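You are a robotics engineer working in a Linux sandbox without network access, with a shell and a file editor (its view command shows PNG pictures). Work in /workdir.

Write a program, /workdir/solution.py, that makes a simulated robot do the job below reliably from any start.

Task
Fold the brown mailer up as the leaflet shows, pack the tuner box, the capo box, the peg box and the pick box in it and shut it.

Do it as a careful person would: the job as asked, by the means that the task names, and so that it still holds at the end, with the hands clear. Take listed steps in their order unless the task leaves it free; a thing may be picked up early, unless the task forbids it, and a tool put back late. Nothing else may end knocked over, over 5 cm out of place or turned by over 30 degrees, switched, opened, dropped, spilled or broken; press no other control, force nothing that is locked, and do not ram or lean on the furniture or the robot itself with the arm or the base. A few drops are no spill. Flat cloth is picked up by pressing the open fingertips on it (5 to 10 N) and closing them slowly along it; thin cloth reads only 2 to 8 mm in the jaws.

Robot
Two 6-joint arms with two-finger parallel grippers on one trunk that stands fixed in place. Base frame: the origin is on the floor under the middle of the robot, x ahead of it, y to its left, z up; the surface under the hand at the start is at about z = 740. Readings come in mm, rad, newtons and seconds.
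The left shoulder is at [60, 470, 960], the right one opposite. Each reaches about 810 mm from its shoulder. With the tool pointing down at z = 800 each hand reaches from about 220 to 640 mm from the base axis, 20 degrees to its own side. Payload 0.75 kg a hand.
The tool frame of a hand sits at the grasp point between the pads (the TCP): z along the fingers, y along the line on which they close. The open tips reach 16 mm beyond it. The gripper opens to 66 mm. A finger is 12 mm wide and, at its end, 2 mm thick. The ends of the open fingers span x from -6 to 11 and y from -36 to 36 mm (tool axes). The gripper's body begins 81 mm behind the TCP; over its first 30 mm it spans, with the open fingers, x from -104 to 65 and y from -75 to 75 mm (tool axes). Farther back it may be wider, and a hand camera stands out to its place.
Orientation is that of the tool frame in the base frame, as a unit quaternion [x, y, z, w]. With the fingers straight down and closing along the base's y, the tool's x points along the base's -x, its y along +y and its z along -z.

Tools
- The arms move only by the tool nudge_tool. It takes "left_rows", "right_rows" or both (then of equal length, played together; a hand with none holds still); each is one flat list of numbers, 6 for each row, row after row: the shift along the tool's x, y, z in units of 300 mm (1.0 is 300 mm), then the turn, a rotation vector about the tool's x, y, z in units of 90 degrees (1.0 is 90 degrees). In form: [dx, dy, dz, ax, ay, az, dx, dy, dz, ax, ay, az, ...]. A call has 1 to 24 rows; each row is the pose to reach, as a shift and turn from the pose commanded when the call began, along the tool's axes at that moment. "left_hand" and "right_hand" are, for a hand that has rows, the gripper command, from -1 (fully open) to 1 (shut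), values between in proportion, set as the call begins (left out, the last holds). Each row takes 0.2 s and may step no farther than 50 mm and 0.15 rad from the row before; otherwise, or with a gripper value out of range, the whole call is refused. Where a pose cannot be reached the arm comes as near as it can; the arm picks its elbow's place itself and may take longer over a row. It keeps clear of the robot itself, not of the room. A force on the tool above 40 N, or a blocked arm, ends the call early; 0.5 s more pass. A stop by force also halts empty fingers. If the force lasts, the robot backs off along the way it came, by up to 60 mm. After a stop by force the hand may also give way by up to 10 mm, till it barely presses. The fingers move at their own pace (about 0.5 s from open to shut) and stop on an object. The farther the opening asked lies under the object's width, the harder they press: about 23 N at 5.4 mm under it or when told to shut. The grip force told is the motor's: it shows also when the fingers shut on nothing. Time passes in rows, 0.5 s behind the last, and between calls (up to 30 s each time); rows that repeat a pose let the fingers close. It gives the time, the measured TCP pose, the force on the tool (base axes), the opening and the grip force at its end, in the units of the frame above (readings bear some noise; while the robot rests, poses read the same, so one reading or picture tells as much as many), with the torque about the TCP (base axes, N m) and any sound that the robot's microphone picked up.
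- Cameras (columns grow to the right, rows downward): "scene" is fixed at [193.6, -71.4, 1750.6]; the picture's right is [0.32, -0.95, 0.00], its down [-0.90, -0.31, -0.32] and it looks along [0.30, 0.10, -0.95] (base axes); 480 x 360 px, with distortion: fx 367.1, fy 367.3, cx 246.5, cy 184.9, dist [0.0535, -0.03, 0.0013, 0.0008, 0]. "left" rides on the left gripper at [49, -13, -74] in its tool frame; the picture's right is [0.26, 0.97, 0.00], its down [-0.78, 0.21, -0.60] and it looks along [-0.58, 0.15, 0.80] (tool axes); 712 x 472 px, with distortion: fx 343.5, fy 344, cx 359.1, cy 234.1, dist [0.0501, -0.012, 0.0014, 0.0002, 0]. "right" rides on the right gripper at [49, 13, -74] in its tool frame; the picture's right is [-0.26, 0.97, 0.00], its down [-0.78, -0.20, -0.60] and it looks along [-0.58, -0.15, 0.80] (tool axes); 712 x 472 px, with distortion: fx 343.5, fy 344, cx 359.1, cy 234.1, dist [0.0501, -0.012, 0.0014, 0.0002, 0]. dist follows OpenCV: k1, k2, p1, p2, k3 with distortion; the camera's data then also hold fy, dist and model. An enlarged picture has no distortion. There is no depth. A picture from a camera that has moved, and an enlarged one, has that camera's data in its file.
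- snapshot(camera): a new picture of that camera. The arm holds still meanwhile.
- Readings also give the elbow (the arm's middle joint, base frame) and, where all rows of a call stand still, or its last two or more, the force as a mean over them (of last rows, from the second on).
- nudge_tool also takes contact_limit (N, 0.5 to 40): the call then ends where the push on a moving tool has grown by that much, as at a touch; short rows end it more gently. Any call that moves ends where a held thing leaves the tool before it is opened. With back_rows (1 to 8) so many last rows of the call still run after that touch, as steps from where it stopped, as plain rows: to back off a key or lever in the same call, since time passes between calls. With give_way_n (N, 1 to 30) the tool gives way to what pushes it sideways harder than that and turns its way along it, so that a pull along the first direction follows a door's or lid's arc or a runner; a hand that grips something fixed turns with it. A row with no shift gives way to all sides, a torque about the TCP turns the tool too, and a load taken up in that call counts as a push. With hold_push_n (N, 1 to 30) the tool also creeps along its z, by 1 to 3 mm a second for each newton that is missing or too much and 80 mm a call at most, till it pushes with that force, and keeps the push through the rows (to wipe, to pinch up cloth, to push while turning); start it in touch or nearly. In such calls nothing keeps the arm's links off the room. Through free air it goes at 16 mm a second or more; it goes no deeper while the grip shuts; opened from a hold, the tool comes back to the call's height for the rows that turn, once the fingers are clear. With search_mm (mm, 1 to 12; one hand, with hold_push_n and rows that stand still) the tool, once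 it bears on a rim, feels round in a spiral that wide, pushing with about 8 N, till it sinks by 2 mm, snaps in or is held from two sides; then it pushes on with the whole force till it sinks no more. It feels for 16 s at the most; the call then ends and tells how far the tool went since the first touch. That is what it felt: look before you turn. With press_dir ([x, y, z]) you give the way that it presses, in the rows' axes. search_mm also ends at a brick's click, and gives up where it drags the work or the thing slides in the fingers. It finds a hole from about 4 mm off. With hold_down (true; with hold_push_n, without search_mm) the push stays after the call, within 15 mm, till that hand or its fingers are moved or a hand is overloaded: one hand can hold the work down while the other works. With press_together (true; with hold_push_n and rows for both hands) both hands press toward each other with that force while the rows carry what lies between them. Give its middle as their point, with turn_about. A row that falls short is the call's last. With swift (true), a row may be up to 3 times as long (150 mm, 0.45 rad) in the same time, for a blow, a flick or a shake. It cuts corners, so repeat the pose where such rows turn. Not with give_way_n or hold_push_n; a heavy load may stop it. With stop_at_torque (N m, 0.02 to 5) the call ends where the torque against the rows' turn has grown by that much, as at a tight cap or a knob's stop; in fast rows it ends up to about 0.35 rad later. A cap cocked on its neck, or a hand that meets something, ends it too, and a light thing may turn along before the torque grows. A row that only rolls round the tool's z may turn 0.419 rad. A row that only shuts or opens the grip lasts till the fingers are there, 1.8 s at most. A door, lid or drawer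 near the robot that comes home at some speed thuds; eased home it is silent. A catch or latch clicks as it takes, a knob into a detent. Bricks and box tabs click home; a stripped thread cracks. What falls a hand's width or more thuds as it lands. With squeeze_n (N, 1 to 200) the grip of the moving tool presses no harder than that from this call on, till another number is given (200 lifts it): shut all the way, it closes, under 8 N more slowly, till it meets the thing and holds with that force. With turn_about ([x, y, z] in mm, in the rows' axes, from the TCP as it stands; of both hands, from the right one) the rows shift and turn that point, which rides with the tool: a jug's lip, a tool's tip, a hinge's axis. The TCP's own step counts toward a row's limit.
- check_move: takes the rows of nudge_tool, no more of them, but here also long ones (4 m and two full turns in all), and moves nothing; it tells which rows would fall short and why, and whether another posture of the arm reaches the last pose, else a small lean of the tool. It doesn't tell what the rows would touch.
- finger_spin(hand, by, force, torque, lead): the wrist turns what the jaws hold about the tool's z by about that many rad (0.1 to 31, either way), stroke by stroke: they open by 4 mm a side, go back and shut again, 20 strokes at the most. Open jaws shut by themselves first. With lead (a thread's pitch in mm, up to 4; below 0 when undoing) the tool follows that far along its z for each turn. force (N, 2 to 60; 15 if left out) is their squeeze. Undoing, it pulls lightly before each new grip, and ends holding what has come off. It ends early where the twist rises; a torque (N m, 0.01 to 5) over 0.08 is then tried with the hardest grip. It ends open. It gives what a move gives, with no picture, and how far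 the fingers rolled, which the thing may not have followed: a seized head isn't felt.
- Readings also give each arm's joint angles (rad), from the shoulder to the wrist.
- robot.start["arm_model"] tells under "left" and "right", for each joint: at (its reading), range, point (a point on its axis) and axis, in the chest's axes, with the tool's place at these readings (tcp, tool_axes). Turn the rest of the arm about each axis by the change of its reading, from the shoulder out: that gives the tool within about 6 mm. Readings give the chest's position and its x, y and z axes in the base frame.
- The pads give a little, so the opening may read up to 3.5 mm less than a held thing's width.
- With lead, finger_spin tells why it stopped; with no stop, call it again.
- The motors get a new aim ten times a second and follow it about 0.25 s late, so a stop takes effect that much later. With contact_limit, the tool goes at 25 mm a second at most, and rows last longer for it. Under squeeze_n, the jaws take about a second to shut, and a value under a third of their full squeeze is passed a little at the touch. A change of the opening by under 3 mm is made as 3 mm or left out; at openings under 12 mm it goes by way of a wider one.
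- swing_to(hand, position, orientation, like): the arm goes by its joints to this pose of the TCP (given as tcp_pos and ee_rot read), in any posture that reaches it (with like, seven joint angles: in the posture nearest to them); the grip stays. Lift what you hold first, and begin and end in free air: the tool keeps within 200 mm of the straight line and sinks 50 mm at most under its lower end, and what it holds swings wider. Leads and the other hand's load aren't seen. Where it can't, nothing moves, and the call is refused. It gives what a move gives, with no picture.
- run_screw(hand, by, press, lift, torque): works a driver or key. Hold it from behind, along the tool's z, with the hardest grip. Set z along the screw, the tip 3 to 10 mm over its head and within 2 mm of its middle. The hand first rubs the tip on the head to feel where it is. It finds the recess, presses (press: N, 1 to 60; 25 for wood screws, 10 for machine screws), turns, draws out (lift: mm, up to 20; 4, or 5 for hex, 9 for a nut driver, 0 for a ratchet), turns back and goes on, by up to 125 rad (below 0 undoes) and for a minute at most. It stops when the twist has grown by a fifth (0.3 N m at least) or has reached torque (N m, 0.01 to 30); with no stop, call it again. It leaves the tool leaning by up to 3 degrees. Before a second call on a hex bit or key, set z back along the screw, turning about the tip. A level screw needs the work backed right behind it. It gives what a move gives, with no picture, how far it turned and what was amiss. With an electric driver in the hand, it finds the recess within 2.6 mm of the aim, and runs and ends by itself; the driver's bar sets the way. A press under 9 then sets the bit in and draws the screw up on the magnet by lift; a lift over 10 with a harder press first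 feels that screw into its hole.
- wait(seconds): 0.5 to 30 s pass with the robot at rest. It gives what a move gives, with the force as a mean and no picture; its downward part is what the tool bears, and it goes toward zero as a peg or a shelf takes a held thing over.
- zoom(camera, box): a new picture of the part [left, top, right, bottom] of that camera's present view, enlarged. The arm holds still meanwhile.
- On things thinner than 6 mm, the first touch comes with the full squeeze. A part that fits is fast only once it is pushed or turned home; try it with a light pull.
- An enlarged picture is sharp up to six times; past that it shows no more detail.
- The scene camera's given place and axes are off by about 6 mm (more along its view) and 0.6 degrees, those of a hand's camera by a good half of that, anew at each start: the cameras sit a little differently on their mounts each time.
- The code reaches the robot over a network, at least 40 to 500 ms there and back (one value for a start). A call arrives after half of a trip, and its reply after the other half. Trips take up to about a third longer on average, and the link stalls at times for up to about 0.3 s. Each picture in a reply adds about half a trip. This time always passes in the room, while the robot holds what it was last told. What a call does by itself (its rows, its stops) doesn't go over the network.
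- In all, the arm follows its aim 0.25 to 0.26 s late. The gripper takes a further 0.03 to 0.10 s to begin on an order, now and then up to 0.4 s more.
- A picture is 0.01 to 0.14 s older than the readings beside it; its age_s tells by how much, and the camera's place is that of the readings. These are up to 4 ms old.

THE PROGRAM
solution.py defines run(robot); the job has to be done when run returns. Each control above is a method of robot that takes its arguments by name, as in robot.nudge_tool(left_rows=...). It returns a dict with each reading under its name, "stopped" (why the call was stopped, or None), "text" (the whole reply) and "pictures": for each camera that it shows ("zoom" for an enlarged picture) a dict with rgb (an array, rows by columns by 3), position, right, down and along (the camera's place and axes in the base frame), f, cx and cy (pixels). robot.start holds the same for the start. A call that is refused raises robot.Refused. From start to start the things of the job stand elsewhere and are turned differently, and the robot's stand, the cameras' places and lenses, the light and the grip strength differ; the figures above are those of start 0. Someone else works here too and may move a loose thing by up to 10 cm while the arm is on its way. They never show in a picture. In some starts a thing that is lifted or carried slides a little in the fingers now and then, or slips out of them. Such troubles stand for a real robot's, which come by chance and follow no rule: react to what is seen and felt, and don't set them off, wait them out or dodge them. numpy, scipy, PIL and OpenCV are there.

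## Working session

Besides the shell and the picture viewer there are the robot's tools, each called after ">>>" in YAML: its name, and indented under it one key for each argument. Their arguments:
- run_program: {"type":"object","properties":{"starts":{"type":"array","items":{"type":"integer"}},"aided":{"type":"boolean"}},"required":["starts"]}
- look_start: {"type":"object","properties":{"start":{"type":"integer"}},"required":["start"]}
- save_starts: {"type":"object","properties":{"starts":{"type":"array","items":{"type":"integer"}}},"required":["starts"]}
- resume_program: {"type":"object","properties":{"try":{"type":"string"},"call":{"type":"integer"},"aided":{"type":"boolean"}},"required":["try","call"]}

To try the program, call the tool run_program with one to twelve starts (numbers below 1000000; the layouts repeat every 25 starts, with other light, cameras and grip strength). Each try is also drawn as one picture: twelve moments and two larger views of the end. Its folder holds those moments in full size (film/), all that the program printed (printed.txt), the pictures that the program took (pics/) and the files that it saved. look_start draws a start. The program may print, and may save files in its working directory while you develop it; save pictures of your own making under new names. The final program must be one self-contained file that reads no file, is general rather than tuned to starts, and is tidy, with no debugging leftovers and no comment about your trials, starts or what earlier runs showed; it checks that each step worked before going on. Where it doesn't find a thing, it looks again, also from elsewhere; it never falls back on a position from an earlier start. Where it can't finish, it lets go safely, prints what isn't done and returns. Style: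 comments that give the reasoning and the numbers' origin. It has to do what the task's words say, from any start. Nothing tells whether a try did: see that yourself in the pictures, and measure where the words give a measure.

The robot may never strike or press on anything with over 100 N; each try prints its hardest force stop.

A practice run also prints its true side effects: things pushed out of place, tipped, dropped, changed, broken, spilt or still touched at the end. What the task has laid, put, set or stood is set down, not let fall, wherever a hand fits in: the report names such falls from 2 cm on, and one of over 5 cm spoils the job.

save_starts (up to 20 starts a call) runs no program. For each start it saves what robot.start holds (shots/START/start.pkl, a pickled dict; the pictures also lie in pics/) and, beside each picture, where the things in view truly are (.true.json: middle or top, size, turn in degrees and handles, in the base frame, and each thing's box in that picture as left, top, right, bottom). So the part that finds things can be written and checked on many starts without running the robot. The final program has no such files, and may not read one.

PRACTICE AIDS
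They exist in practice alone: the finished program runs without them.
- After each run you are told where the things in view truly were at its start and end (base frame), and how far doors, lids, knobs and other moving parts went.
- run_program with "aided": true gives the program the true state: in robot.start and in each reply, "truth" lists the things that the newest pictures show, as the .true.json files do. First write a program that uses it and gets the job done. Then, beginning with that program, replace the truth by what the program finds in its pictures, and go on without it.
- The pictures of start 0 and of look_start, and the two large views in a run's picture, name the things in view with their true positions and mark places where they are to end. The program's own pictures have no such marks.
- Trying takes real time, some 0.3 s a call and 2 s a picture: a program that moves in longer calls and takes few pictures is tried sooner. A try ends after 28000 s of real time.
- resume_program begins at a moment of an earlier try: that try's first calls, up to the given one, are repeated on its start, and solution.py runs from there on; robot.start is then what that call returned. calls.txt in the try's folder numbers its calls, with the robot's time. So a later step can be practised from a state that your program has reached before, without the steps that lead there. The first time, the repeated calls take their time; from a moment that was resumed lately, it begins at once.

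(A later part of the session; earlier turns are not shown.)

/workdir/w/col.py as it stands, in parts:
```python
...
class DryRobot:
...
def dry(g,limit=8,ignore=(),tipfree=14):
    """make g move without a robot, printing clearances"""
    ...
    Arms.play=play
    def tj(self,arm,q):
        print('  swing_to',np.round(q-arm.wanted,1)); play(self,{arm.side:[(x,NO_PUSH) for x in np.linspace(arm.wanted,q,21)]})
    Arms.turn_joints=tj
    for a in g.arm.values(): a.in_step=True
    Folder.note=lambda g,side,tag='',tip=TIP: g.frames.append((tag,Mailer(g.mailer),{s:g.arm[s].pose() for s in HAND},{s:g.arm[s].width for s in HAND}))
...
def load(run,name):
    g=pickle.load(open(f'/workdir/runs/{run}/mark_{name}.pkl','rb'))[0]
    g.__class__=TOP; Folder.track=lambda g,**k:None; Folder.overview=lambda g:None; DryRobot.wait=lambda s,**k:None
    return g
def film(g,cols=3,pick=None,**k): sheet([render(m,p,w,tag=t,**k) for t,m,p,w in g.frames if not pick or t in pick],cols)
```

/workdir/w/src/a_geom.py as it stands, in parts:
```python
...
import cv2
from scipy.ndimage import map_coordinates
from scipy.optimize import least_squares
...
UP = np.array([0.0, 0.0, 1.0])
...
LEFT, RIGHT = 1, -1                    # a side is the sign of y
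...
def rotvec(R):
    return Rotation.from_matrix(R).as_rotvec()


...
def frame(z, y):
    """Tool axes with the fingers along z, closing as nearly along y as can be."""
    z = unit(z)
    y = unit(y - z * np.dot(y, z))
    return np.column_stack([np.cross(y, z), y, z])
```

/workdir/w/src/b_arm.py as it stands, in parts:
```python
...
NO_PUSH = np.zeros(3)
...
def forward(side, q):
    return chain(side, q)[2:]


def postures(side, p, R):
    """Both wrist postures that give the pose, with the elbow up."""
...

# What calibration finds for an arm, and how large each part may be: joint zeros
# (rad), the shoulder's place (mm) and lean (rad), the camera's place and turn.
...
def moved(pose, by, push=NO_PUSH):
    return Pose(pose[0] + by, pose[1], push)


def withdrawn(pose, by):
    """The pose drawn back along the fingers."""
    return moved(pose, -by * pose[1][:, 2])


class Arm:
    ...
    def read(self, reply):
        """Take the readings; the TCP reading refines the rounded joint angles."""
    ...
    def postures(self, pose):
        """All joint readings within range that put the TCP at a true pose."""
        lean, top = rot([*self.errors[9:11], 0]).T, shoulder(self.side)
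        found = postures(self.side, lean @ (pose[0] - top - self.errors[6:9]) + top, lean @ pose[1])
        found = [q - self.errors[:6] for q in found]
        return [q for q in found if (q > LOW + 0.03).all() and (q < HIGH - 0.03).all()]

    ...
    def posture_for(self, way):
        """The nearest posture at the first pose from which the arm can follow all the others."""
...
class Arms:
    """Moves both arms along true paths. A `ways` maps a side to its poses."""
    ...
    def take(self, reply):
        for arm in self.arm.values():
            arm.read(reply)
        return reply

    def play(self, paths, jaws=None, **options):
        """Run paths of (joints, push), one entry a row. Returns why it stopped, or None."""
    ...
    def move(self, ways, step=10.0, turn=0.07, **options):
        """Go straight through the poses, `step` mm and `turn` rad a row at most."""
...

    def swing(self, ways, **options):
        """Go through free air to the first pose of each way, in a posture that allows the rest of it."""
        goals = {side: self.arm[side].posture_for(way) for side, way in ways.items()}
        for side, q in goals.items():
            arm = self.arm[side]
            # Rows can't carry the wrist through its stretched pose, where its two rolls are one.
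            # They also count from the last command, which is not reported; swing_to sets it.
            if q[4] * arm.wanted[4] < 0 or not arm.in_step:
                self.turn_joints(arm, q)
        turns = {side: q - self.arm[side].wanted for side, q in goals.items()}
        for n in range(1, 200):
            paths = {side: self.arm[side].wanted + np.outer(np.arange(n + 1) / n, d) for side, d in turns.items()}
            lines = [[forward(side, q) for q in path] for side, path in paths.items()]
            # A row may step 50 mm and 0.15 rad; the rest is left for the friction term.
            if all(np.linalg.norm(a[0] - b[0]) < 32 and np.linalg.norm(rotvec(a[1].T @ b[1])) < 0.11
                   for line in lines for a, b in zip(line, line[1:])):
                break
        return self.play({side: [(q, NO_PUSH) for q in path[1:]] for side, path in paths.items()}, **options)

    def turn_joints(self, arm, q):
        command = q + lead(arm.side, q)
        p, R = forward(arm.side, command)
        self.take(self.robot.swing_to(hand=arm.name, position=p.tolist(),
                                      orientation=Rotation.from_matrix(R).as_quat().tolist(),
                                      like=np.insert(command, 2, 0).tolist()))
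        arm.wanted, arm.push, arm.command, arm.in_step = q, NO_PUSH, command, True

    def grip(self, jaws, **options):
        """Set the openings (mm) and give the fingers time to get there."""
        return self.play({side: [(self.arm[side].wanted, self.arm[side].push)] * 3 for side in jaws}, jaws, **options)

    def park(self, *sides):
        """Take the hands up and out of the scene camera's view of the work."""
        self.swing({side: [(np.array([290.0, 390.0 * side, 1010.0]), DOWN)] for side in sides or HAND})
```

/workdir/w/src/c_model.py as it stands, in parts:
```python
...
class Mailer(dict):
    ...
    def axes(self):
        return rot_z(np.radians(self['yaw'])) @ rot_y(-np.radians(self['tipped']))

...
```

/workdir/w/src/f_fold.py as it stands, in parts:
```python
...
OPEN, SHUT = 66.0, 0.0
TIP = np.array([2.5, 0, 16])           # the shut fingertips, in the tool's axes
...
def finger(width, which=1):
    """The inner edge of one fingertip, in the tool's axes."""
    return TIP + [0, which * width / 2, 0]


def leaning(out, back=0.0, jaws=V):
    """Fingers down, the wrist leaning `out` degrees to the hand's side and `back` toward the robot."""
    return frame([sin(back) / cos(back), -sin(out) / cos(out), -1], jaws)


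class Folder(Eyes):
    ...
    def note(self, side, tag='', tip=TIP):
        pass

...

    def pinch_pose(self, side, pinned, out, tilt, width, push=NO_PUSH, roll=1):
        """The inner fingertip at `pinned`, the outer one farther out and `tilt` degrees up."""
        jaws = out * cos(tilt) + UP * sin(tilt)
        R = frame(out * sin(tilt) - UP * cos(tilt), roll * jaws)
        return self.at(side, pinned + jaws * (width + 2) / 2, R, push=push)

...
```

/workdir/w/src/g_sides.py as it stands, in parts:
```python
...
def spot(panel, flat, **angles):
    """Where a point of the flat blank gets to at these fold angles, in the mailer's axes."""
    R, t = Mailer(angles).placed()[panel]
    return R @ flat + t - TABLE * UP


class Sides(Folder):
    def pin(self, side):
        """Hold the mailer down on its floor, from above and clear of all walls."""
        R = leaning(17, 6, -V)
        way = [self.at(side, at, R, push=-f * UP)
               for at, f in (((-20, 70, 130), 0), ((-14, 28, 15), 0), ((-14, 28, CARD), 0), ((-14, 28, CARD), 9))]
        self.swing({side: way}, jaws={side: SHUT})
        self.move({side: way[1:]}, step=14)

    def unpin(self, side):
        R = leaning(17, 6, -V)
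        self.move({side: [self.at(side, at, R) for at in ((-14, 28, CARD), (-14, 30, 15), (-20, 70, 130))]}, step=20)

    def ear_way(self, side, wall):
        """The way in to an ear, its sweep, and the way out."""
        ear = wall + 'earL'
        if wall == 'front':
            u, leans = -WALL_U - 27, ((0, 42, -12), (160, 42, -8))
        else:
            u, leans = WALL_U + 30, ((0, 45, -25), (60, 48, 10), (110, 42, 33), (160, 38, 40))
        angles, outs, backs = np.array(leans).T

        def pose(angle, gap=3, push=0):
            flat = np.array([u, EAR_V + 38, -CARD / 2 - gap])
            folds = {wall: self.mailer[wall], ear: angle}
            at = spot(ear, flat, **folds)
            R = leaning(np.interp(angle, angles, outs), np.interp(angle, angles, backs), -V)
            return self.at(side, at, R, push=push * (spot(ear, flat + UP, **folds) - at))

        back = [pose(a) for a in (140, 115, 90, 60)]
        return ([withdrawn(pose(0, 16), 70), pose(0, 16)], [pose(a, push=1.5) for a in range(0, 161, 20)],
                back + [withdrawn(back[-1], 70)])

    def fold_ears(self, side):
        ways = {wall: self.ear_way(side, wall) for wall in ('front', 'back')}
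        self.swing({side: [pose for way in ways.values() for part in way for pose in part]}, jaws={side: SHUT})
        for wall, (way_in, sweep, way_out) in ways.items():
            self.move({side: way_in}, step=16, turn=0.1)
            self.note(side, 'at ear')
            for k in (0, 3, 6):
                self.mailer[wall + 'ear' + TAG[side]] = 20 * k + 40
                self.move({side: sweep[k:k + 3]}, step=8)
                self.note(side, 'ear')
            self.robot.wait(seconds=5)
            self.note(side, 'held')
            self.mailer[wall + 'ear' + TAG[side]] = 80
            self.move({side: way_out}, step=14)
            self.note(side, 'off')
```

```bash
cd /workdir; cut -c1-200 runs/041_start12/printed.txt | head -40; tail -45 runs/041_start12/calls.txt | tr '\n' ';'
```

```text
122 at ear l tip [-80.2 129.6  23.6] lag [ 1.6 -1.6  0.3] F [-3.  2. -0.] w 0.0 sq 16.7 back=85 backearR=-8 front=76 frontearL=2 @347,18,1
123 ear l tip [-40.1 121.1  32.5] lag [-1.   0.9  0. ] F [-3.  2. -2.] w 0.0 sq 16.4 back=85 backearL=-8 backearR=-8 front=85 frontearL=41 @347,18,1
124 ear l tip [-26.1  87.   36.5] lag [ 1.7  0.8 -0.1] F [ 1.  1. -2.] w 0.0 sq 16.1 back=85 backearL=-8 front=79 frontearL=97 @347,18,1
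125 ear l tip [-47.9  54.5  30. ] lag [3.1 1.3 1.7] F [ 2. -1. -1.] w 0.0 sq 16.7 back=85 backearL=-8 backearR=-8 front=67 frontearL=160 @347,18,1
126 held l tip [-47.9  54.5  30. ] lag [3.1 1.3 1.7] F [ 2. -1. -1.] w 0.0 sq 16.7 back=85 backearL=-8 backearR=-8 front=67 frontearL=160 @347,18,1
127 off l tip [-21.  159.   85.1] lag [-1.1  0.3  1.1] F [ 5. -2. -2.] w 0.0 sq 16.4 back=85 backearR=-8 front=67 frontearL=94 @347,18,1
128 at ear l tip [ 76.2 126.7  29.8] lag [-0.6  1.3  0. ] F [ 7. -2. -2.] w 0.0 sq 16.4 back=85 backearL=-8 backearR=-8 front=67 @347,18,1
129 ear l tip [ 36.  120.1  32.2] lag [1.2 1.9 1. ] F [ 4. -1. -2.] w 0.0 sq 16.4 back=92 backearL=39 front=67 frontearL=94 @347,18,1
130 ear l tip [19.9 86.7 33.2] lag [0.2 1.2 1.5] F [ 1.  1. -3.] w 0.0 sq 16.6 back=89 backearL=97 front=67 frontearL=94 @347,18,1
131 ear l tip [43.  56.9 32.4] lag [-2.  -1.   0.5] F [-2.  3.  0.] w 0.0 sq 15.6 back=69 backearL=151 front=67 frontearL=94 @347,18,1
132 held l tip [43.  56.9 32.4] lag [-2.  -1.   0.5] F [-2.  3.  0.] w 0.0 sq 15.6 back=69 backearL=152 front=67 frontearL=94 @347,18,1
133 off l tip [ 20.1 163.1  79.5] lag [-0.7  1.4  1.1] F [ 3. -0. -4.] w 0.0 sq 16.1 back=69 backearL=89 backearR=-8 front=67 @347,18,1
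139  SEEN x=343.9 y=23.7 yaw=1.7 front=83 back=89 frontearL=80 backearL=80 agree 386 0.50 | TRUE backearL=89 frontearL=94 @347,19,1
140  TRUE backearL=89 frontearL=94 @347,19,1
146 at ear r tip [ -75.2 -140.5   18.9] lag [-3.4 12.5  5. ] F [ -4. -11.   1.] w 0.0 sq 15.9 back=70 backearL=89 front=66 frontearL=94 frontearR=-4 @348,20,1
147 ear r tip [ -37.1 -122.9   32.7] lag [-4.1  0.9 -0.1] F [-1. -2. -1.] w 0.0 sq 16.8 back=70 backearL=89 backearR=-8 front=68 frontearL=94 frontearR=48 @348,20,0
148 ear r tip [-27.  -86.2  35.9] lag [ 2.6 -1.6  0.5] F [-2. -2. -1.] w 0.0 sq 16.6 back=70 backearL=89 backearR=-8 front=69 frontearL=94 frontearR=98 @348,20,1
149 ear r tip [-47.6 -54.7  30.8] lag [ 2.8 -1.1  0.9] F [ 4.  3. -0.] w 0.0 sq 16.9 back=70 backearL=89 backearR=-8 front=66 frontearL=94 frontearR=159 @348,20,0
150 held r tip [-47.6 -54.7  30.8] lag [ 2.8 -1.1  0.9] F [ 4.  3. -0.] w 0.0 sq 16.9 back=70 backearL=89 backearR=-8 front=66 frontearL=94 frontearR=160 @348,20,0
151 off r tip [ -21.5 -159.1   85.2] lag [-0.6 -0.2  1. ] F [ 2.  2. -1.] w 0.0 sq 16.5 back=70 backearL=89 front=66 frontearL=94 frontearR=94 @349,20,0
152 at ear r tip [  83.7 -136.8   33.6] lag [-8.2  8.8 -3.7] F [-1. -5.  3.] w 0.0 sq 16.5 back=65 backearL=89 backearR=-12 front=66 frontearL=94 @349,20,1
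153 ear r tip [  58.2 -137.5   42.2] lag [-21.   15.5  -9. ] F [ -0. -13.  11.] w 0.0 sq 16.7 back=92 backearL=89 backearR=-2 front=66 frontearL=94 @349,20,1
154 ear r tip [ 16.7 -83.6  36.2] lag [ 3.3 -4.2 -1.5] F [-0.  1. -0.] w 0.0 sq 16.5 back=86 backearL=89 backearR=-6 front=66 frontearL=94 frontearR=93 @351,23,3
155 ear r tip [ 44.6 -57.6  34.2] lag [-3.6  1.8 -1.4] F [-1. -2.  1.] w 0.0 sq 17.3 back=86 backearL=89 backearR=-6 front=66 frontearL=94 frontearR=93 @351,23,3
156 held r tip [ 44.6 -57.6  34.2] lag [-3.6  1.8 -1.4] F [-1. -2.  1.] w 0.0 sq 17.3 back=86 backearL=89 backearR=-6 front=66 frontearL=94 frontearR=93 @351,23,3
157 off r tip [  19.6 -164.    80.1] lag [-0.2 -0.5  0.5] F [ 4.  2. -3.] w 0.0 sq 16.1 back=86 backearL=89 backearR=-6 front=65 frontearL=94 @351,23,3
Traceback (most recent call last):
  File "solution.py", line 9, in run
    g.pin(LEFT); g.fold_ears(RIGHT); g.park(RIGHT); g.unpin(LEFT); g.park(LEFT)
                                     ~~~~~~^^^^^^^
  File "/workdir/w/src/b_arm.py", line 265, in park
    self.swing({side: [(np.array([290.0, 390.0 * side, 1010.0]), DOWN)] for side in sides or HAND})
    ~~~~~~~~~~^^^^^^^^^^^^^^^^^^^^^^^^^^^^^^^^^^^^^^^^^^^^^^^^^^^^^^^^^^^^^^^^^^^^^^^^^^^^^^^^^^^^^
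  File "/workdir/w/src/b_arm.py", line 240, in swing
    self.turn_joints(arm, q)
    ~~~~~~~~~~~~~~~~^^^^^^^^
113 353.1 s nudge_tool;114 358.5 s nudge_tool;115 359.0 s zoom;116 359.6 s snapshot;117 363.9 s nudge_tool;118 368.0 s nudge_tool;119 371.7 s nudge_tool;120 375.2 s swing_to;121 376.6 s nudge_tool;122 379.2 s nudge_tool;123 381.7 s nudge_tool;124 384.2 s nudge_tool;125 386.6 s nudge_tool;126 392.5 s wait;127 396.4 s nudge_tool;128 400.4 s nudge_tool;129 403.5 s nudge_tool;130 406.6 s nudge_tool;131 409.1 s nudge_tool;132 415.0 s wait;133 419.2 s nudge_tool;134 422.6 s swing_to;135 424.1 s nudge_tool;136 427.4 s nudge_tool;137 431.5 s nudge_tool;138 435.6 s nudge_tool;139 435.9 s zoom;140 436.5 s snapshot;141 441.0 s nudge_tool;142 445.0 s nudge_tool;143 448.9 s nudge_tool;144 452.6 s swing_to;145 454.1 s nudge_tool;146 456.6 s nudge_tool;147 459.1 s nudge_tool;148 461.6 s nudge_tool;149 464.1 s nudge_tool;150 469.9 s wait;151 473.9 s nudge_tool;152 477.7 s nudge_tool;153 480.8 s nudge_tool;154 483.9 s nudge_tool;155 486.4 s nudge_tool;156 492.3 s wait;157 496.6 s nudge_tool;
```

View /workdir/runs/041_start12/film.png

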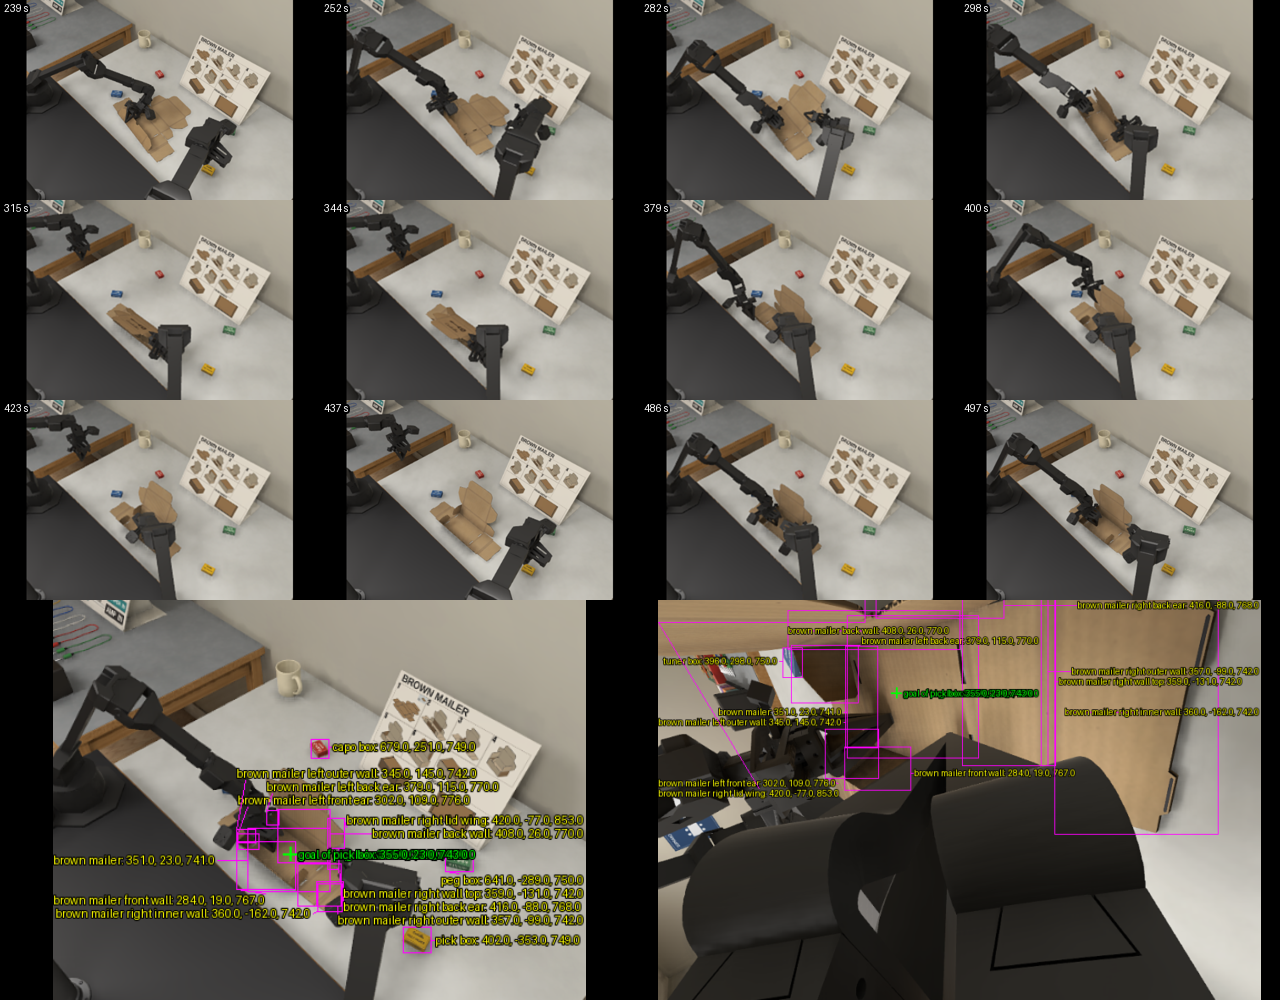

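```bash
cd /workdir/w
python - <<'E'
def sub(p,pairs):
    s=open(p).read()
    for a,b in pairs:
        assert a in s,(p,a); s=s.replace(a,b)
    open(p,'w').write(s)
p='src/b_arm.py'; s=open(p).read()
old=s[s.index("    def swing(self, ways"):s.index("    def grip(self, jaws")]
new='''    def swing(self, ways, **options):
        """Go through free air to the first pose of each way, in a posture that allows the rest of it."""
        goals = {side: self.arm[side].posture_for(way) for side, way in ways.items()}
        lines = {side: joint_line(self.arm[side].wanted, q) for side, q in goals.items()}
        # A row may step 50 mm and 0.15 rad; the rest is left for the friction term.
        rows = 0
        for side, line in lines.items():
            poses = [forward(side, q) for q in line]
            rows = np.maximum(rows, [max(np.linalg.norm(a[0] - b[0]) / 32, np.linalg.norm(rotvec(a[1].T @ b[1])) / 0.11, jump / 0.2)
                                     for a, b, jump in zip(poses, poses[1:], np.abs(np.diff(line, axis=0)).max(1))])
        rows = np.r_[0, np.cumsum(rows + 1e-6)]
        at = np.linspace(0, rows[-1], 2 + int(rows[-1]))[1:]
        stopped = self.play({side: [(q, NO_PUSH) for q in interp1d(rows, line, axis=0)(at)] for side, line in lines.items()}, **options)
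        for side, q in goals.items():
            arm = self.arm[side]
            if not stopped and (not arm.in_step or np.abs(arm.q - q).max() > 0.5):
                # Rows count from the last command, which is not reported; swing_to sets it.
                p, R = forward(side, arm.command)
                self.take(self.robot.swing_to(hand=arm.name, position=p.tolist(),
                                              orientation=Rotation.from_matrix(R).as_quat().tolist(),
                                              like=np.insert(arm.command, 2, 0).tolist()))
                arm.in_step = True
        return stopped

'''
s=s.replace(old,new)
s=s.replace('''# What calibration finds''','''def joint_line(start, end):
    """Joints turning evenly, but the two rolls wait while the wrist is stretched: there a pose doesn't tell them apart."""
    line = np.linspace(start, end, 60)
    progress = np.r_[0, np.cumsum(np.clip(np.abs(line[1:, 4]) - 0.2, 1e-3, 0.3))]
    line[:, [3, 5]] = start[[3, 5]] + np.outer(progress / progress[-1], (end - start)[[3, 5]])
    return line


# What calibration finds''')
open(p,'w').write(s)
sub('src/a_geom.py',[("from scipy.ndimage","from scipy.interpolate import interp1d\nfrom scipy.ndimage")])
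p='src/g_sides.py'; s=open(p).read()
s=s[:s.index("    def ear_way(self")]+'''    def ear_way(self, side, wall):
        """The way in to an ear, its sweep, and the way out."""
        ear = wall + 'earL'
        if wall == 'front':
            u, jaws, leans = -WALL_U - 27, U, ((0, 47, -3), (150, 45, -5))
        else:
            u, jaws, leans = WALL_U + 30, -V, ((0, 45, -25), (60, 48, 10), (110, 42, 33), (150, 38, 38))
        angles, outs, backs = np.array(leans).T

        def pose(angle, gap=3, push=0):
            flat = np.array([u, EAR_V + 38, -CARD / 2 - gap])
            folds = {wall: self.mailer[wall], ear: angle}
            at = spot(ear, flat, **folds)
            R = leaning(np.interp(angle, angles, outs), np.interp(angle, angles, backs), jaws)
            return self.at(side, at, R, push=push * (spot(ear, flat + UP, **folds) - at))

        back = [pose(a) for a in (130, 110, 85, 60)]
        return ([withdrawn(pose(0, 25), 70), pose(0, 25)], [pose(a, push=1.5) for a in np.linspace(0, 148, 9)],
                back + [withdrawn(back[-1], 70)])

    def fold_ears(self, side):
        ways = {wall: self.ear_way(side, wall) for wall in ('front', 'back')}
        self.swing({side: [pose for way in ways.values() for part in way for pose in part]}, jaws={side: SHUT})
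        for wall, (way_in, sweep, way_out) in ways.items():
            self.move({side: way_in}, step=16, turn=0.1)
            self.note(side, 'at ear')
            for k in (0, 3, 6):
                self.mailer[wall + 'ear' + TAG[side]] = 18.5 * (k + 2)
                self.move({side: sweep[k:k + 3]}, step=8)
                self.note(side, 'ear')
            self.mailer[wall + 'ear' + TAG[side]] = 84
            self.move({side: way_out}, step=14)
            self.note(side, 'off')
'''
open(p,'w').write(s)
sub('col.py',[("""    def tj(self,arm,q):
        print('  swing_to',np.round(q-arm.wanted,1)); play(self,{arm.side:[(x,NO_PUSH) for x in np.linspace(arm.wanted,q,21)]})
    Arms.turn_joints=tj
""","")])
E
cat > t1.py <<'E'
from col import *
g=dry(load('040_start12','walls'),ignore=('floor',),tipfree=12,limit=14); g.mailer.update(front=72,back=78,lid=0,x=362,y=0,yaw=0)
g.pin(RIGHT); g.fold_ears(LEFT); g.park(LEFT); g.unpin(RIGHT)
E
python t1.py
```

```text
pin:20 n=29    
pin:21 n=12 Rf+/table:12@10   
fold_ears:49 n=22 Rf+/table:12@0  q4=0.01 
fold_ears:51 n=6 Lf+/frontearL:5@5 Rf+/table:12@0   
fold_ears:55 n=7 Lf+/frontearL:-5@6 Lf-/frontearL:1@6 Rf+/table:12@0   
fold_ears:55 n=6 Rf+/table:12@0   
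fold_ears:55 n=6 Lf-/frontearL:2@5 Lf-/front:12@5 Lf+/frontearL:12@5 Rf+/table:12@0   
fold_ears:58 n=11 Lf+/frontearL:-8@0 Lf-/frontearL:-8@0 Rf+/table:12@0   
fold_ears:51 n=18 Rf+/table:12@0   
fold_ears:55 n=9 Lf+/backearL:-3@8 Lf-/backearL:2@8 Lbar/wingL:10@4 Rf+/table:12@0   
fold_ears:55 n=9 Rf+/table:12@0   
fold_ears:55 n=7 Lf-/frontearL:6@6 Lf+/frontearL:6@4 Rf+/table:12@0   
fold_ears:58 n=15 Lf-/backearL:-7@0 Lf+/backearL:-2@2 Lf+/frontearL:6@0 Lf-/frontearL:6@0 Rf+/table:12@0 JUMP0.28  
<module>:3 n=33 Rf+/table:12@0  q4=0.03 
unpin:25 n=10 Rf+/table:12@0   
```

```bash
cd /workdir/w; python - <<'E'
def sub(p,pairs):
    s=open(p).read()
    for a,b in pairs:
        assert a in s,(p,a); s=s.replace(a,b)
    open(p,'w').write(s)
sub('src/f_fold.py',[('''width, push=NO_PUSH, roll=1):
        """The inner fingertip at `pinned`, the outer one farther out and `tilt` degrees up."""
        jaws = out * cos(tilt) + UP * sin(tilt)
        R = frame(out * sin(tilt) - UP * cos(tilt), roll * jaws)
''','''width, push=NO_PUSH, roll=1, back=0):
        """The inner fingertip at `pinned`, the outer one farther out and `tilt` degrees up."""
        jaws = out * cos(tilt) + UP * sin(tilt)
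        R = frame((out * sin(tilt) - UP * cos(tilt)) * cos(back) + U * sin(back), roll * jaws)
''')])
E
cat >> src/g_sides.py <<'E'

    def crease_inner_wall(self, side, times=2):
        """Pinch the flat inner wall between its crease and its edge and tilt it, so that it stays ajar."""
        r, press = EDGE_V - INNER_V, -13 * UP

        def pose(tilt, width, push=press, z=0):
            return self.pinch_pose(side, np.array([-9, INNER_V - 5, CARD + z]), V, tilt, width, push, -1, 7)

        wide = r + 9
        way = [pose(-2.5, wide, NO_PUSH, z) for z in (80, 9, 0)] + [pose(-2.5, wide)]
        self.swing({side: way}, jaws={side: wide})
        self.move({side: way[1:]}, step=10)
        self.note(side, 'down')
        for _ in range(times):
            self.grip({side: r - 12}, squeeze_n=8.5)
            self.grip({side: r - 12})
            self.note(side, 'pinched')
            width = self.arm[side].width
            self.move({side: [pose(t, width, press - 3 * V) for t in (6, 15, 24)]}, turn=0.05)
            self.note(side, 'up')
            self.move({side: [pose(t, wide) for t in (12, -2.5)]}, jaws={side: wide})
            self.note(side, 'level')
        self.move({side: [pose(-2.5, wide, NO_PUSH, z) for z in (0, 60)]}, step=15, jaws={side: OPEN})

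    def on_inner_wall(self, side, outer, rolled, r, lean, tip, push=0, gap=0):
        """A fingertip on the outside of the inner wall, r from its crease, at these folds."""
        folds = dict(outerL=outer, topL=rolled / 2, innerL=rolled / 2)
        flat = np.array([-9, INNER_V + r, -CARD / 2 - gap])
        at = spot('innerL', flat, **folds)
        return self.at(side, at, leaning(lean, 7, -V), tip, push * (spot('innerL', flat + UP, **folds) - at))

    def set_side(self, side, outer, rolled):
        self.mailer.update({'outer' + TAG[side]: outer, 'top' + TAG[side]: rolled / 2, 'inner' + TAG[side]: rolled / 2})

    def raise_side(self, side):
        lower, R = finger(OPEN + 2, -1), leaning(52, 7, -V)
        under = [self.at(side, (-9, v, z), R, lower, push) for v, z, push in
                 ((235, 60, NO_PUSH), (226, 9, NO_PUSH), (223, 1.5, -2 * UP), (203, 1.5, -2 * UP - 2 * V))]
        folds = ((3, 20), (10, 36), (25, 48), (42, 52), (58, 55))
        lift = [self.on_inner_wall(side, *f, 44, 52, lower, 2.5) for f in folds]
        self.swing({side: under + lift}, jaws={side: OPEN})
        self.move({side: under[1:3]})
        self.note(side, 'beside', lower)
        self.move({side: under[3:]}, step=5)
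        self.note(side, 'under', lower)
        for f, pose in zip(folds, lift):
            self.set_side(side, *f)
            self.move({side: [pose]}, step=8)
            self.note(side, 'lift', lower)
        self.set_side(side, 30, 22)
        self.move({side: [self.on_inner_wall(side, *f, 44, 52, lower) for f in ((42, 42), (28, 26), (15, 14))]
                   + [self.on_inner_wall(side, 12, 12, 80, 52, lower)]}, step=14)
        self.note(side, 'let go', lower)

    def roll_side(self, side):
        upper = finger(56 + 2, 1)
        start = self.on_inner_wall(side, 22, 16, 38, 40, upper, gap=8)
        self.move({side: [moved(start, self.mailer.axes() @ (40 * side * V + 10 * UP)), start]}, step=14, jaws={side: 56})
        self.note(side, 'behind', upper)
        for outer, rolled, lean in ((35, 30, 40), (55, 42, 36), (75, 48, 30), (90, 54, 24), (90, 70, 16), (90, 84, 10)):
            self.set_side(side, outer, rolled)
            self.move({side: [self.on_inner_wall(side, outer, rolled, 38, lean, upper, 3)]}, step=8)
            self.note(side, 'roll', upper)
        self.unpin(-side)
        self.park(-side)
        for rolled, r, lean in ((100, 39, 4), (115, 41, 0), (130, 43, -3), (145, 44, -4), (160, 45, -4)):
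            width = OUTER_V + CARD / 2 + 1 - spot('innerL', [0, INNER_V + r, -CARD / 2], outerL=90, topL=rolled / 2, innerL=rolled / 2)[1] - 2
            upper = finger(width + 2, 1)
            self.set_side(side, 90, rolled)
            self.move({side: [self.on_inner_wall(side, 90, rolled, r, lean, upper, 3)]}, step=5, jaws={side: width}, squeeze_n=200)
            self.note(side, 'pinch', upper)
        self.set_side(side, 90, 180)
        R = leaning(-4, 7, -V)
        self.move({side: [self.at(side, (-9, 90, 12), R)]}, step=4, jaws={side: SHUT})
        self.grip({side: SHUT})
        self.note(side, 'shut')
        self.grip({side: 24})
        self.note(side, 'opened')
        self.move({side: [self.at(side, (-20, 90, 100), leaning(0, 7, -V))]}, step=14)
        self.note(side, 'off')
E
cat > t1.py <<'E'
from col import *
g=dry(load('040_start12','walls'),ignore=('floor','table'),tipfree=12,limit=12); g.mailer.update(front=72,back=84,lid=0,x=362,y=0,yaw=0,frontearL=88,frontearR=88,backearL=88,backearR=88)
g.crease_inner_wall(LEFT); g.pin(RIGHT); g.raise_side(LEFT); g.roll_side(LEFT); g.park(LEFT)
film(g,4,az=180,el=5,scale=.9,size=(380,260),pick=('up','under','lift','behind','roll','pinch','shut'))
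E
python t1.py
```

```text
crease_inner_wall:70 n=29    
crease_inner_wall:71 n=12    
crease_inner_wall:74 n=3    
crease_inner_wall:75 n=3    
crease_inner_wall:78 n=11 Lf+/frontearL:-0@10 Lf+/backearL:6@10 Lbar/frontearL:10@10   
crease_inner_wall:80 n=7 Lf+/frontearL:-2@0 Lf+/backearL:5@0 Lbar/frontearL:12@0   
crease_inner_wall:74 n=3    
crease_inner_wall:75 n=3    
crease_inner_wall:78 n=11 Lf+/frontearL:-0@10 Lf+/backearL:6@10 Lbar/frontearL:10@10   
crease_inner_wall:80 n=7 Lf+/frontearL:-2@0 Lf+/backearL:5@0 Lbar/frontearL:12@0   
crease_inner_wall:82 n=8    
pin:20 n=29    
pin:21 n=12 Rf+/frontearR:9@10   
raise_side:100 n=14 Rf+/frontearR:9@0  q4=0.04 
raise_side:101 n=7 Rf+/frontearR:9@0   
raise_side:103 n=4 Rf+/frontearR:9@0   
raise_side:107 n=3 Lf-/innerL:8@0 Rf+/frontearR:9@0   
raise_side:107 n=4 Lf-/innerL:8@2 Rf+/frontearR:9@0   
raise_side:107 n=5 Rf+/frontearR:9@0   
raise_side:107 n=5 Rf+/frontearR:9@0   
raise_side:107 n=4 Rf+/frontearR:9@0   
raise_side:110 n=12 Lf-/innerL:-3@4 Rf+/frontearR:9@0   
roll_side:117 n=7 Rf+/frontearR:9@0 Lf+/innerL:12@6   
roll_side:121 n=6 Lf+/innerL:-4@5 Rf+/frontearR:9@0   
roll_side:121 n=6 Lf+/innerL:4@5 Rf+/frontearR:9@0   
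roll_side:121 n=5 Rf+/frontearR:9@0   
roll_side:121 n=4 Rf+/frontearR:9@0   
roll_side:121 n=2 Rf+/frontearR:9@0   Traceback (most recent call last):
  File "/workdir/w/t1.py", line 3, in <module>
    g.crease_inner_wall(LEFT); g.pin(RIGHT); g.raise_side(LEFT); g.roll_side(LEFT); g.park(LEFT)
                                                                 ~~~~~~~~~~~^^^^^^
  File "/workdir/w/src/g_sides.py", line 121, in roll_side
    self.move({side: [self.on_inner_wall(side, outer, rolled, 38, lean, upper, 3)]}, step=8)
    ~~~~~~~~~^^^^^^^^^^^^^^^^^^^^^^^^^^^^^^^^^^^^^^^^^^^^^^^^^^^^^^^^^^^^^^^^^^^^^^^^^^^^^^^
  File "/workdir/w/src/b_arm.py", line 236, in move
    path.append((self.arm[side].follow(path[-1][0], pose), pose.push))
                 ~~~~~~~~~~~~~~~~~~~~~^^^^^^^^^^^^^^^^^^^
  File "/workdir/w/src/b_arm.py", line 160, in follow
    raise Trouble('the %s hand cannot reach %s' % (self.name, np.round(pose[0])))
a_geom.Trouble: the left hand cannot reach [349.  85. 822.]
```

```bash
cd /workdir/w; python - <<'E'
def sub(p,pairs):
    s=open(p).read()
    for a,b in pairs:
        assert a in s,(p,a); s=s.replace(a,b)
    open(p,'w').write(s)
sub('src/g_sides.py',[("self.swing({side: under + lift}, jaws={side: OPEN})","self.swing({side: under + lift + [self.on_inner_wall(side, 90, 160, 45, -4, TIP)]}, jaws={side: OPEN})")])
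E
python t1.py | tail -32
```

```text
crease_inner_wall:70 n=29    
crease_inner_wall:71 n=12    
crease_inner_wall:74 n=3    
crease_inner_wall:75 n=3    
crease_inner_wall:78 n=11 Lf+/frontearL:-0@10 Lf+/backearL:6@10 Lbar/frontearL:10@10   
crease_inner_wall:80 n=7 Lf+/frontearL:-2@0 Lf+/backearL:5@0 Lbar/frontearL:12@0   
crease_inner_wall:74 n=3    
crease_inner_wall:75 n=3    
crease_inner_wall:78 n=11 Lf+/frontearL:-0@10 Lf+/backearL:6@10 Lbar/frontearL:10@10   
crease_inner_wall:80 n=7 Lf+/frontearL:-2@0 Lf+/backearL:5@0 Lbar/frontearL:12@0   
crease_inner_wall:82 n=8    
pin:20 n=29    
pin:21 n=12 Rf+/frontearR:9@10   Traceback (most recent call last):
  File "/workdir/w/t1.py", line 3, in <module>
    g.crease_inner_wall(LEFT); g.pin(RIGHT); g.raise_side(LEFT); g.roll_side(LEFT); g.park(LEFT)
                                             ~~~~~~~~~~~~^^^^^^
  File "/workdir/w/src/g_sides.py", line 100, in raise_side
    self.swing({side: under + lift + [self.on_inner_wall(side, 90, 160, 45, -4, TIP)]}, jaws={side: OPEN})
    ~~~~~~~~~~^^^^^^^^^^^^^^^^^^^^^^^^^^^^^^^^^^^^^^^^^^^^^^^^^^^^^^^^^^^^^^^^^^^^^^^^^^^^^^^^^^^^^^^^^^^^
  File "/workdir/w/src/b_arm.py", line 242, in swing
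    goals = {side: self.arm[side].posture_for(way) for side, way in ways.items()}
                   ~~~~~~~~~~~~~~~~~~~~~~~~~~^^^^^
  File "/workdir/w/src/b_arm.py", line 174, in posture_for
    raise Trouble('the %s hand cannot work at %s' % (self.name, np.round(way[0][0])))
a_geom.Trouble: the left hand cannot work at [346. 227. 836.]
```

```bash
cd /workdir/w; cat > t2.py <<'E'
from col import *
g=load('040_start12','walls'); g.mailer.update(front=72,back=84,lid=0,x=362,y=0,yaw=0)
np.set_printoptions(precision=2)
for side in (LEFT,RIGHT):
  print(g.arm[side].errors[:6])
  for f,lean in (((0,0),52),((25,48),52),((58,55),52),((35,30),40),((75,48),30),((90,70),16),((90,100),4),((90,160),-4)):
    P=g.on_inner_wall(side,*f,44,lean,TIP); print(f,lean,postures(side,P.p,P.R))
E
python t2.py
```

```text
[-0.   -0.    0.   -0.02  0.03  0.04]
(0, 0) 52 [array([0.35, 0.64, 2.29, 1.84, 0.83, 1.68]), array([ 0.35,  0.64,  2.29, -1.3 , -0.83, -1.46])]
(25, 48) 52 [array([0.46, 0.4 , 2.28, 1.72, 0.74, 2.01]), array([ 0.46,  0.4 ,  2.28, -1.42, -0.74, -1.13])]
(58, 55) 52 [array([0.61, 0.37, 2.17, 1.7 , 0.65, 2.21]), array([ 0.61,  0.37,  2.17, -1.44, -0.65, -0.94])]
(35, 30) 40 [array([0.55, 0.3 , 2.23, 1.38, 0.53, 2.44]), array([ 0.55,  0.3 ,  2.23, -1.76, -0.53, -0.71])]
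(75, 48) 30 [array([ 0.8 ,  0.35,  1.93,  0.62,  0.48, -2.87]), array([ 0.8 ,  0.35,  1.93, -2.52, -0.48,  0.27])]
(90, 70) 16 [array([ 0.94,  0.51,  1.65,  0.11,  0.69, -2.29]), array([ 0.94,  0.51,  1.65, -3.04, -0.69,  0.85])]
(90, 100) 4 [array([ 1.  ,  0.65,  1.45, -0.08,  0.92, -2.1 ]), array([ 1.  ,  0.65,  1.45,  3.06, -0.92,  1.04])]
(90, 160) -4 [array([ 1.  ,  0.73,  1.45, -0.17,  0.97, -2.04]), array([ 1.  ,  0.73,  1.45,  2.97, -0.97,  1.1 ])]
[ 0.    0.   -0.    0.03 -0.   -0.01]
(0, 0) 52 [array([0.35, 0.64, 2.29, 1.84, 0.83, 1.68]), array([ 0.35,  0.64,  2.29, -1.3 , -0.83, -1.46])]
(25, 48) 52 [array([0.46, 0.4 , 2.28, 1.72, 0.74, 2.01]), array([ 0.46,  0.4 ,  2.28, -1.42, -0.74, -1.13])]
(58, 55) 52 [array([0.61, 0.37, 2.17, 1.7 , 0.65, 2.21]), array([ 0.61,  0.37,  2.17, -1.44, -0.65, -0.94])]
(35, 30) 40 [array([0.55, 0.3 , 2.23, 1.38, 0.53, 2.44]), array([ 0.55,  0.3 ,  2.23, -1.76, -0.53, -0.71])]
(75, 48) 30 [array([ 0.8 ,  0.35,  1.93,  0.62,  0.48, -2.87]), array([ 0.8 ,  0.35,  1.93, -2.52, -0.48,  0.27])]
(90, 70) 16 [array([ 0.94,  0.51,  1.65,  0.11,  0.69, -2.29]), array([ 0.94,  0.51,  1.65, -3.04, -0.69,  0.85])]
(90, 100) 4 [array([ 1.  ,  0.65,  1.45, -0.08,  0.92, -2.1 ]), array([ 1.  ,  0.65,  1.45,  3.06, -0.92,  1.04])]
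(90, 160) -4 [array([ 1.  ,  0.73,  1.45, -0.17,  0.97, -2.04]), array([ 1.  ,  0.73,  1.45,  2.97, -0.97,  1.1 ])]
```

```bash
cd /workdir/w; python - <<'E'
def sub(p,pairs):
    s=open(p).read()
    for a,b in pairs:
        assert a in s,(p,a); s=s.replace(a,b)
    open(p,'w').write(s)
sub('src/g_sides.py',[("self.swing({side: under + lift + [self.on_inner_wall(side, 90, 160, 45, -4, TIP)]}, jaws={side: OPEN})","self.swing({side: under + lift}, jaws={side: OPEN})"),
("+ [self.on_inner_wall(side, 12, 12, 80, 52, lower)]}, step=14)","+ [self.on_inner_wall(side, 12, 12, 85, 52, lower), self.at(side, (-9, 250, 100), R, lower)]}, step=14)"),
("""        start = self.on_inner_wall(side, 22, 16, 38, 40, upper, gap=8)
        self.move({side: [moved(start, self.mailer.axes() @ (40 * side * V + 10 * UP)), start]}, step=14, jaws={side: 56})
""","""        R = leaning(12, 7, -V)
        behind = [self.at(side, (-9, 215, z), R, upper) for z in (120, 42)]
        self.swing({side: behind + [self.on_inner_wall(side, 90, 160, 45, -4, TIP)]}, jaws={side: 56})
        self.move({side: behind[1:]}, step=14)
"""),
("((35, 30, 40), (55, 42, 36), (75, 48, 30), (90, 54, 24), (90, 70, 16), (90, 84, 10))","((35, 25, 14), (55, 38, 18), (75, 46, 20), (90, 54, 20), (90, 70, 16), (90, 84, 10))")])
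E
python t1.py | tail -32;  cat > t2.py <<'E'
from col import *
g=load('040_start12','walls'); g.mailer.update(front=72,back=84,lid=0,x=362,y=0,yaw=0)
np.set_printoptions(precision=2)
side=LEFT
print(postures(side,*g.at(side,(-9,215,42),leaning(12,7,-V),finger(58,1))[:2])[0],postures(side,*g.at(side,(-9,215,120),leaning(12,7,-V),finger(58,1))[:2])[0])
for o,r,lean in ((35, 25, 14), (55, 38, 18), (75, 46, 20), (90, 54, 20), (90, 70, 16), (90, 84, 10)):
    P=g.on_inner_wall(side,o,r,38,lean,finger(58,1)); print(lean,postures(side,P.p,P.R)[0])
E
python t2.py
```

```text
crease_inner_wall:82 n=8    
pin:20 n=29    
pin:21 n=12 Rf+/frontearR:9@10   
raise_side:100 n=14 Rf+/frontearR:9@0  q4=0.04 
raise_side:101 n=7 Rf+/frontearR:9@0   
raise_side:103 n=4 Rf+/frontearR:9@0   
raise_side:107 n=3 Lf-/innerL:8@0 Rf+/frontearR:9@0   
raise_side:107 n=4 Lf-/innerL:8@2 Rf+/frontearR:9@0   
raise_side:107 n=5 Rf+/frontearR:9@0   
raise_side:107 n=5 Rf+/frontearR:9@0   
raise_side:107 n=4 Rf+/frontearR:9@0   
raise_side:110 n=16 Lf-/innerL:-3@4 Rf+/frontearR:9@0   
roll_side:118 n=17 Rf+/frontearR:9@0  q4=0.06 
roll_side:119 n=6 Rf+/frontearR:9@0   
roll_side:123 n=8 Lf+/innerL:-6@6 Rf+/frontearR:9@0   
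roll_side:123 n=6 Lf+/innerL:-3@5 Rf+/frontearR:9@0   
roll_side:123 n=5 Rf+/frontearR:9@0   
roll_side:123 n=4 Rf+/frontearR:9@0   
roll_side:123 n=2 Rf+/frontearR:9@0   
roll_side:123 n=2 Rf+/frontearR:9@0   
unpin:25 n=10 Rf+/frontearR:9@0   
roll_side:126 n=29    
roll_side:131 n=3    
roll_side:131 n=2 Lf-/outerL:1@1 Lf-/topL:1@1 Lf-/frontearL:7@1 Lf-/innerL:7@1   
roll_side:131 n=3 Lf-/outerL:-0@0 Lf-/topL:-0@0 Lf-/frontearL:1@0 Lf-/innerL:6@0   
roll_side:131 n=2 Lf-/outerL:-2@0 Lf-/topL:-1@0 Lf-/frontearL:-0@0 Lf-/innerL:5@0 Lf-/backearL:7@1 Lf+/innerL:10@1   
roll_side:131 n=2 Lf-/outerL:-2@0 Lf-/topL:-2@0 Lf-/frontearL:-1@0 Lf-/innerL:5@0 Lf+/innerL:5@1 Lf-/backearL:6@1   
roll_side:135 n=3 Lf-/outerL:-9@0 Lf-/topL:-9@0 Lf-/frontearL:-7@0 Lf-/innerL:-3@0 Lf+/innerL:-3@2 Lf+/frontearL:2@2   
roll_side:136 n=3 Lf-/outerL:-5@0 Lf-/topL:-4@0 Lf-/frontearL:-3@0 Lf+/innerL:-3@0 Lf+/frontearL:2@0 Lf-/innerL:2@0   
roll_side:138 n=3 Lf-/outerL:7@0 Lf-/topL:8@0 Lf-/backearL:9@0 Lf-/frontearL:9@0 Lf+/innerL:9@0   
roll_side:140 n=7 Lf-/outerL:8@0 Lf-/topL:8@0 Lf+/innerL:9@0 Lf-/backearL:9@0 Lf-/frontearL:9@0 Lf+/topL:12@0   
<module>:3 n=29    
[ 0.6   0.3   2.22  0.26  0.42 -2.78] [ 0.6   0.1   2.16  0.16  0.68 -2.67]
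14 [ 0.7   0.29  2.1   0.22  0.52 -2.63]
18 [ 0.75  0.29  2.02  0.28  0.54 -2.63]
20 [ 0.81  0.35  1.93  0.29  0.55 -2.58]
20 [ 0.86  0.42  1.84  0.26  0.56 -2.5 ]
16 [ 0.89  0.46  1.78  0.14  0.62 -2.37]
10 [ 0.93  0.51  1.69  0.01  0.73 -2.23]
```

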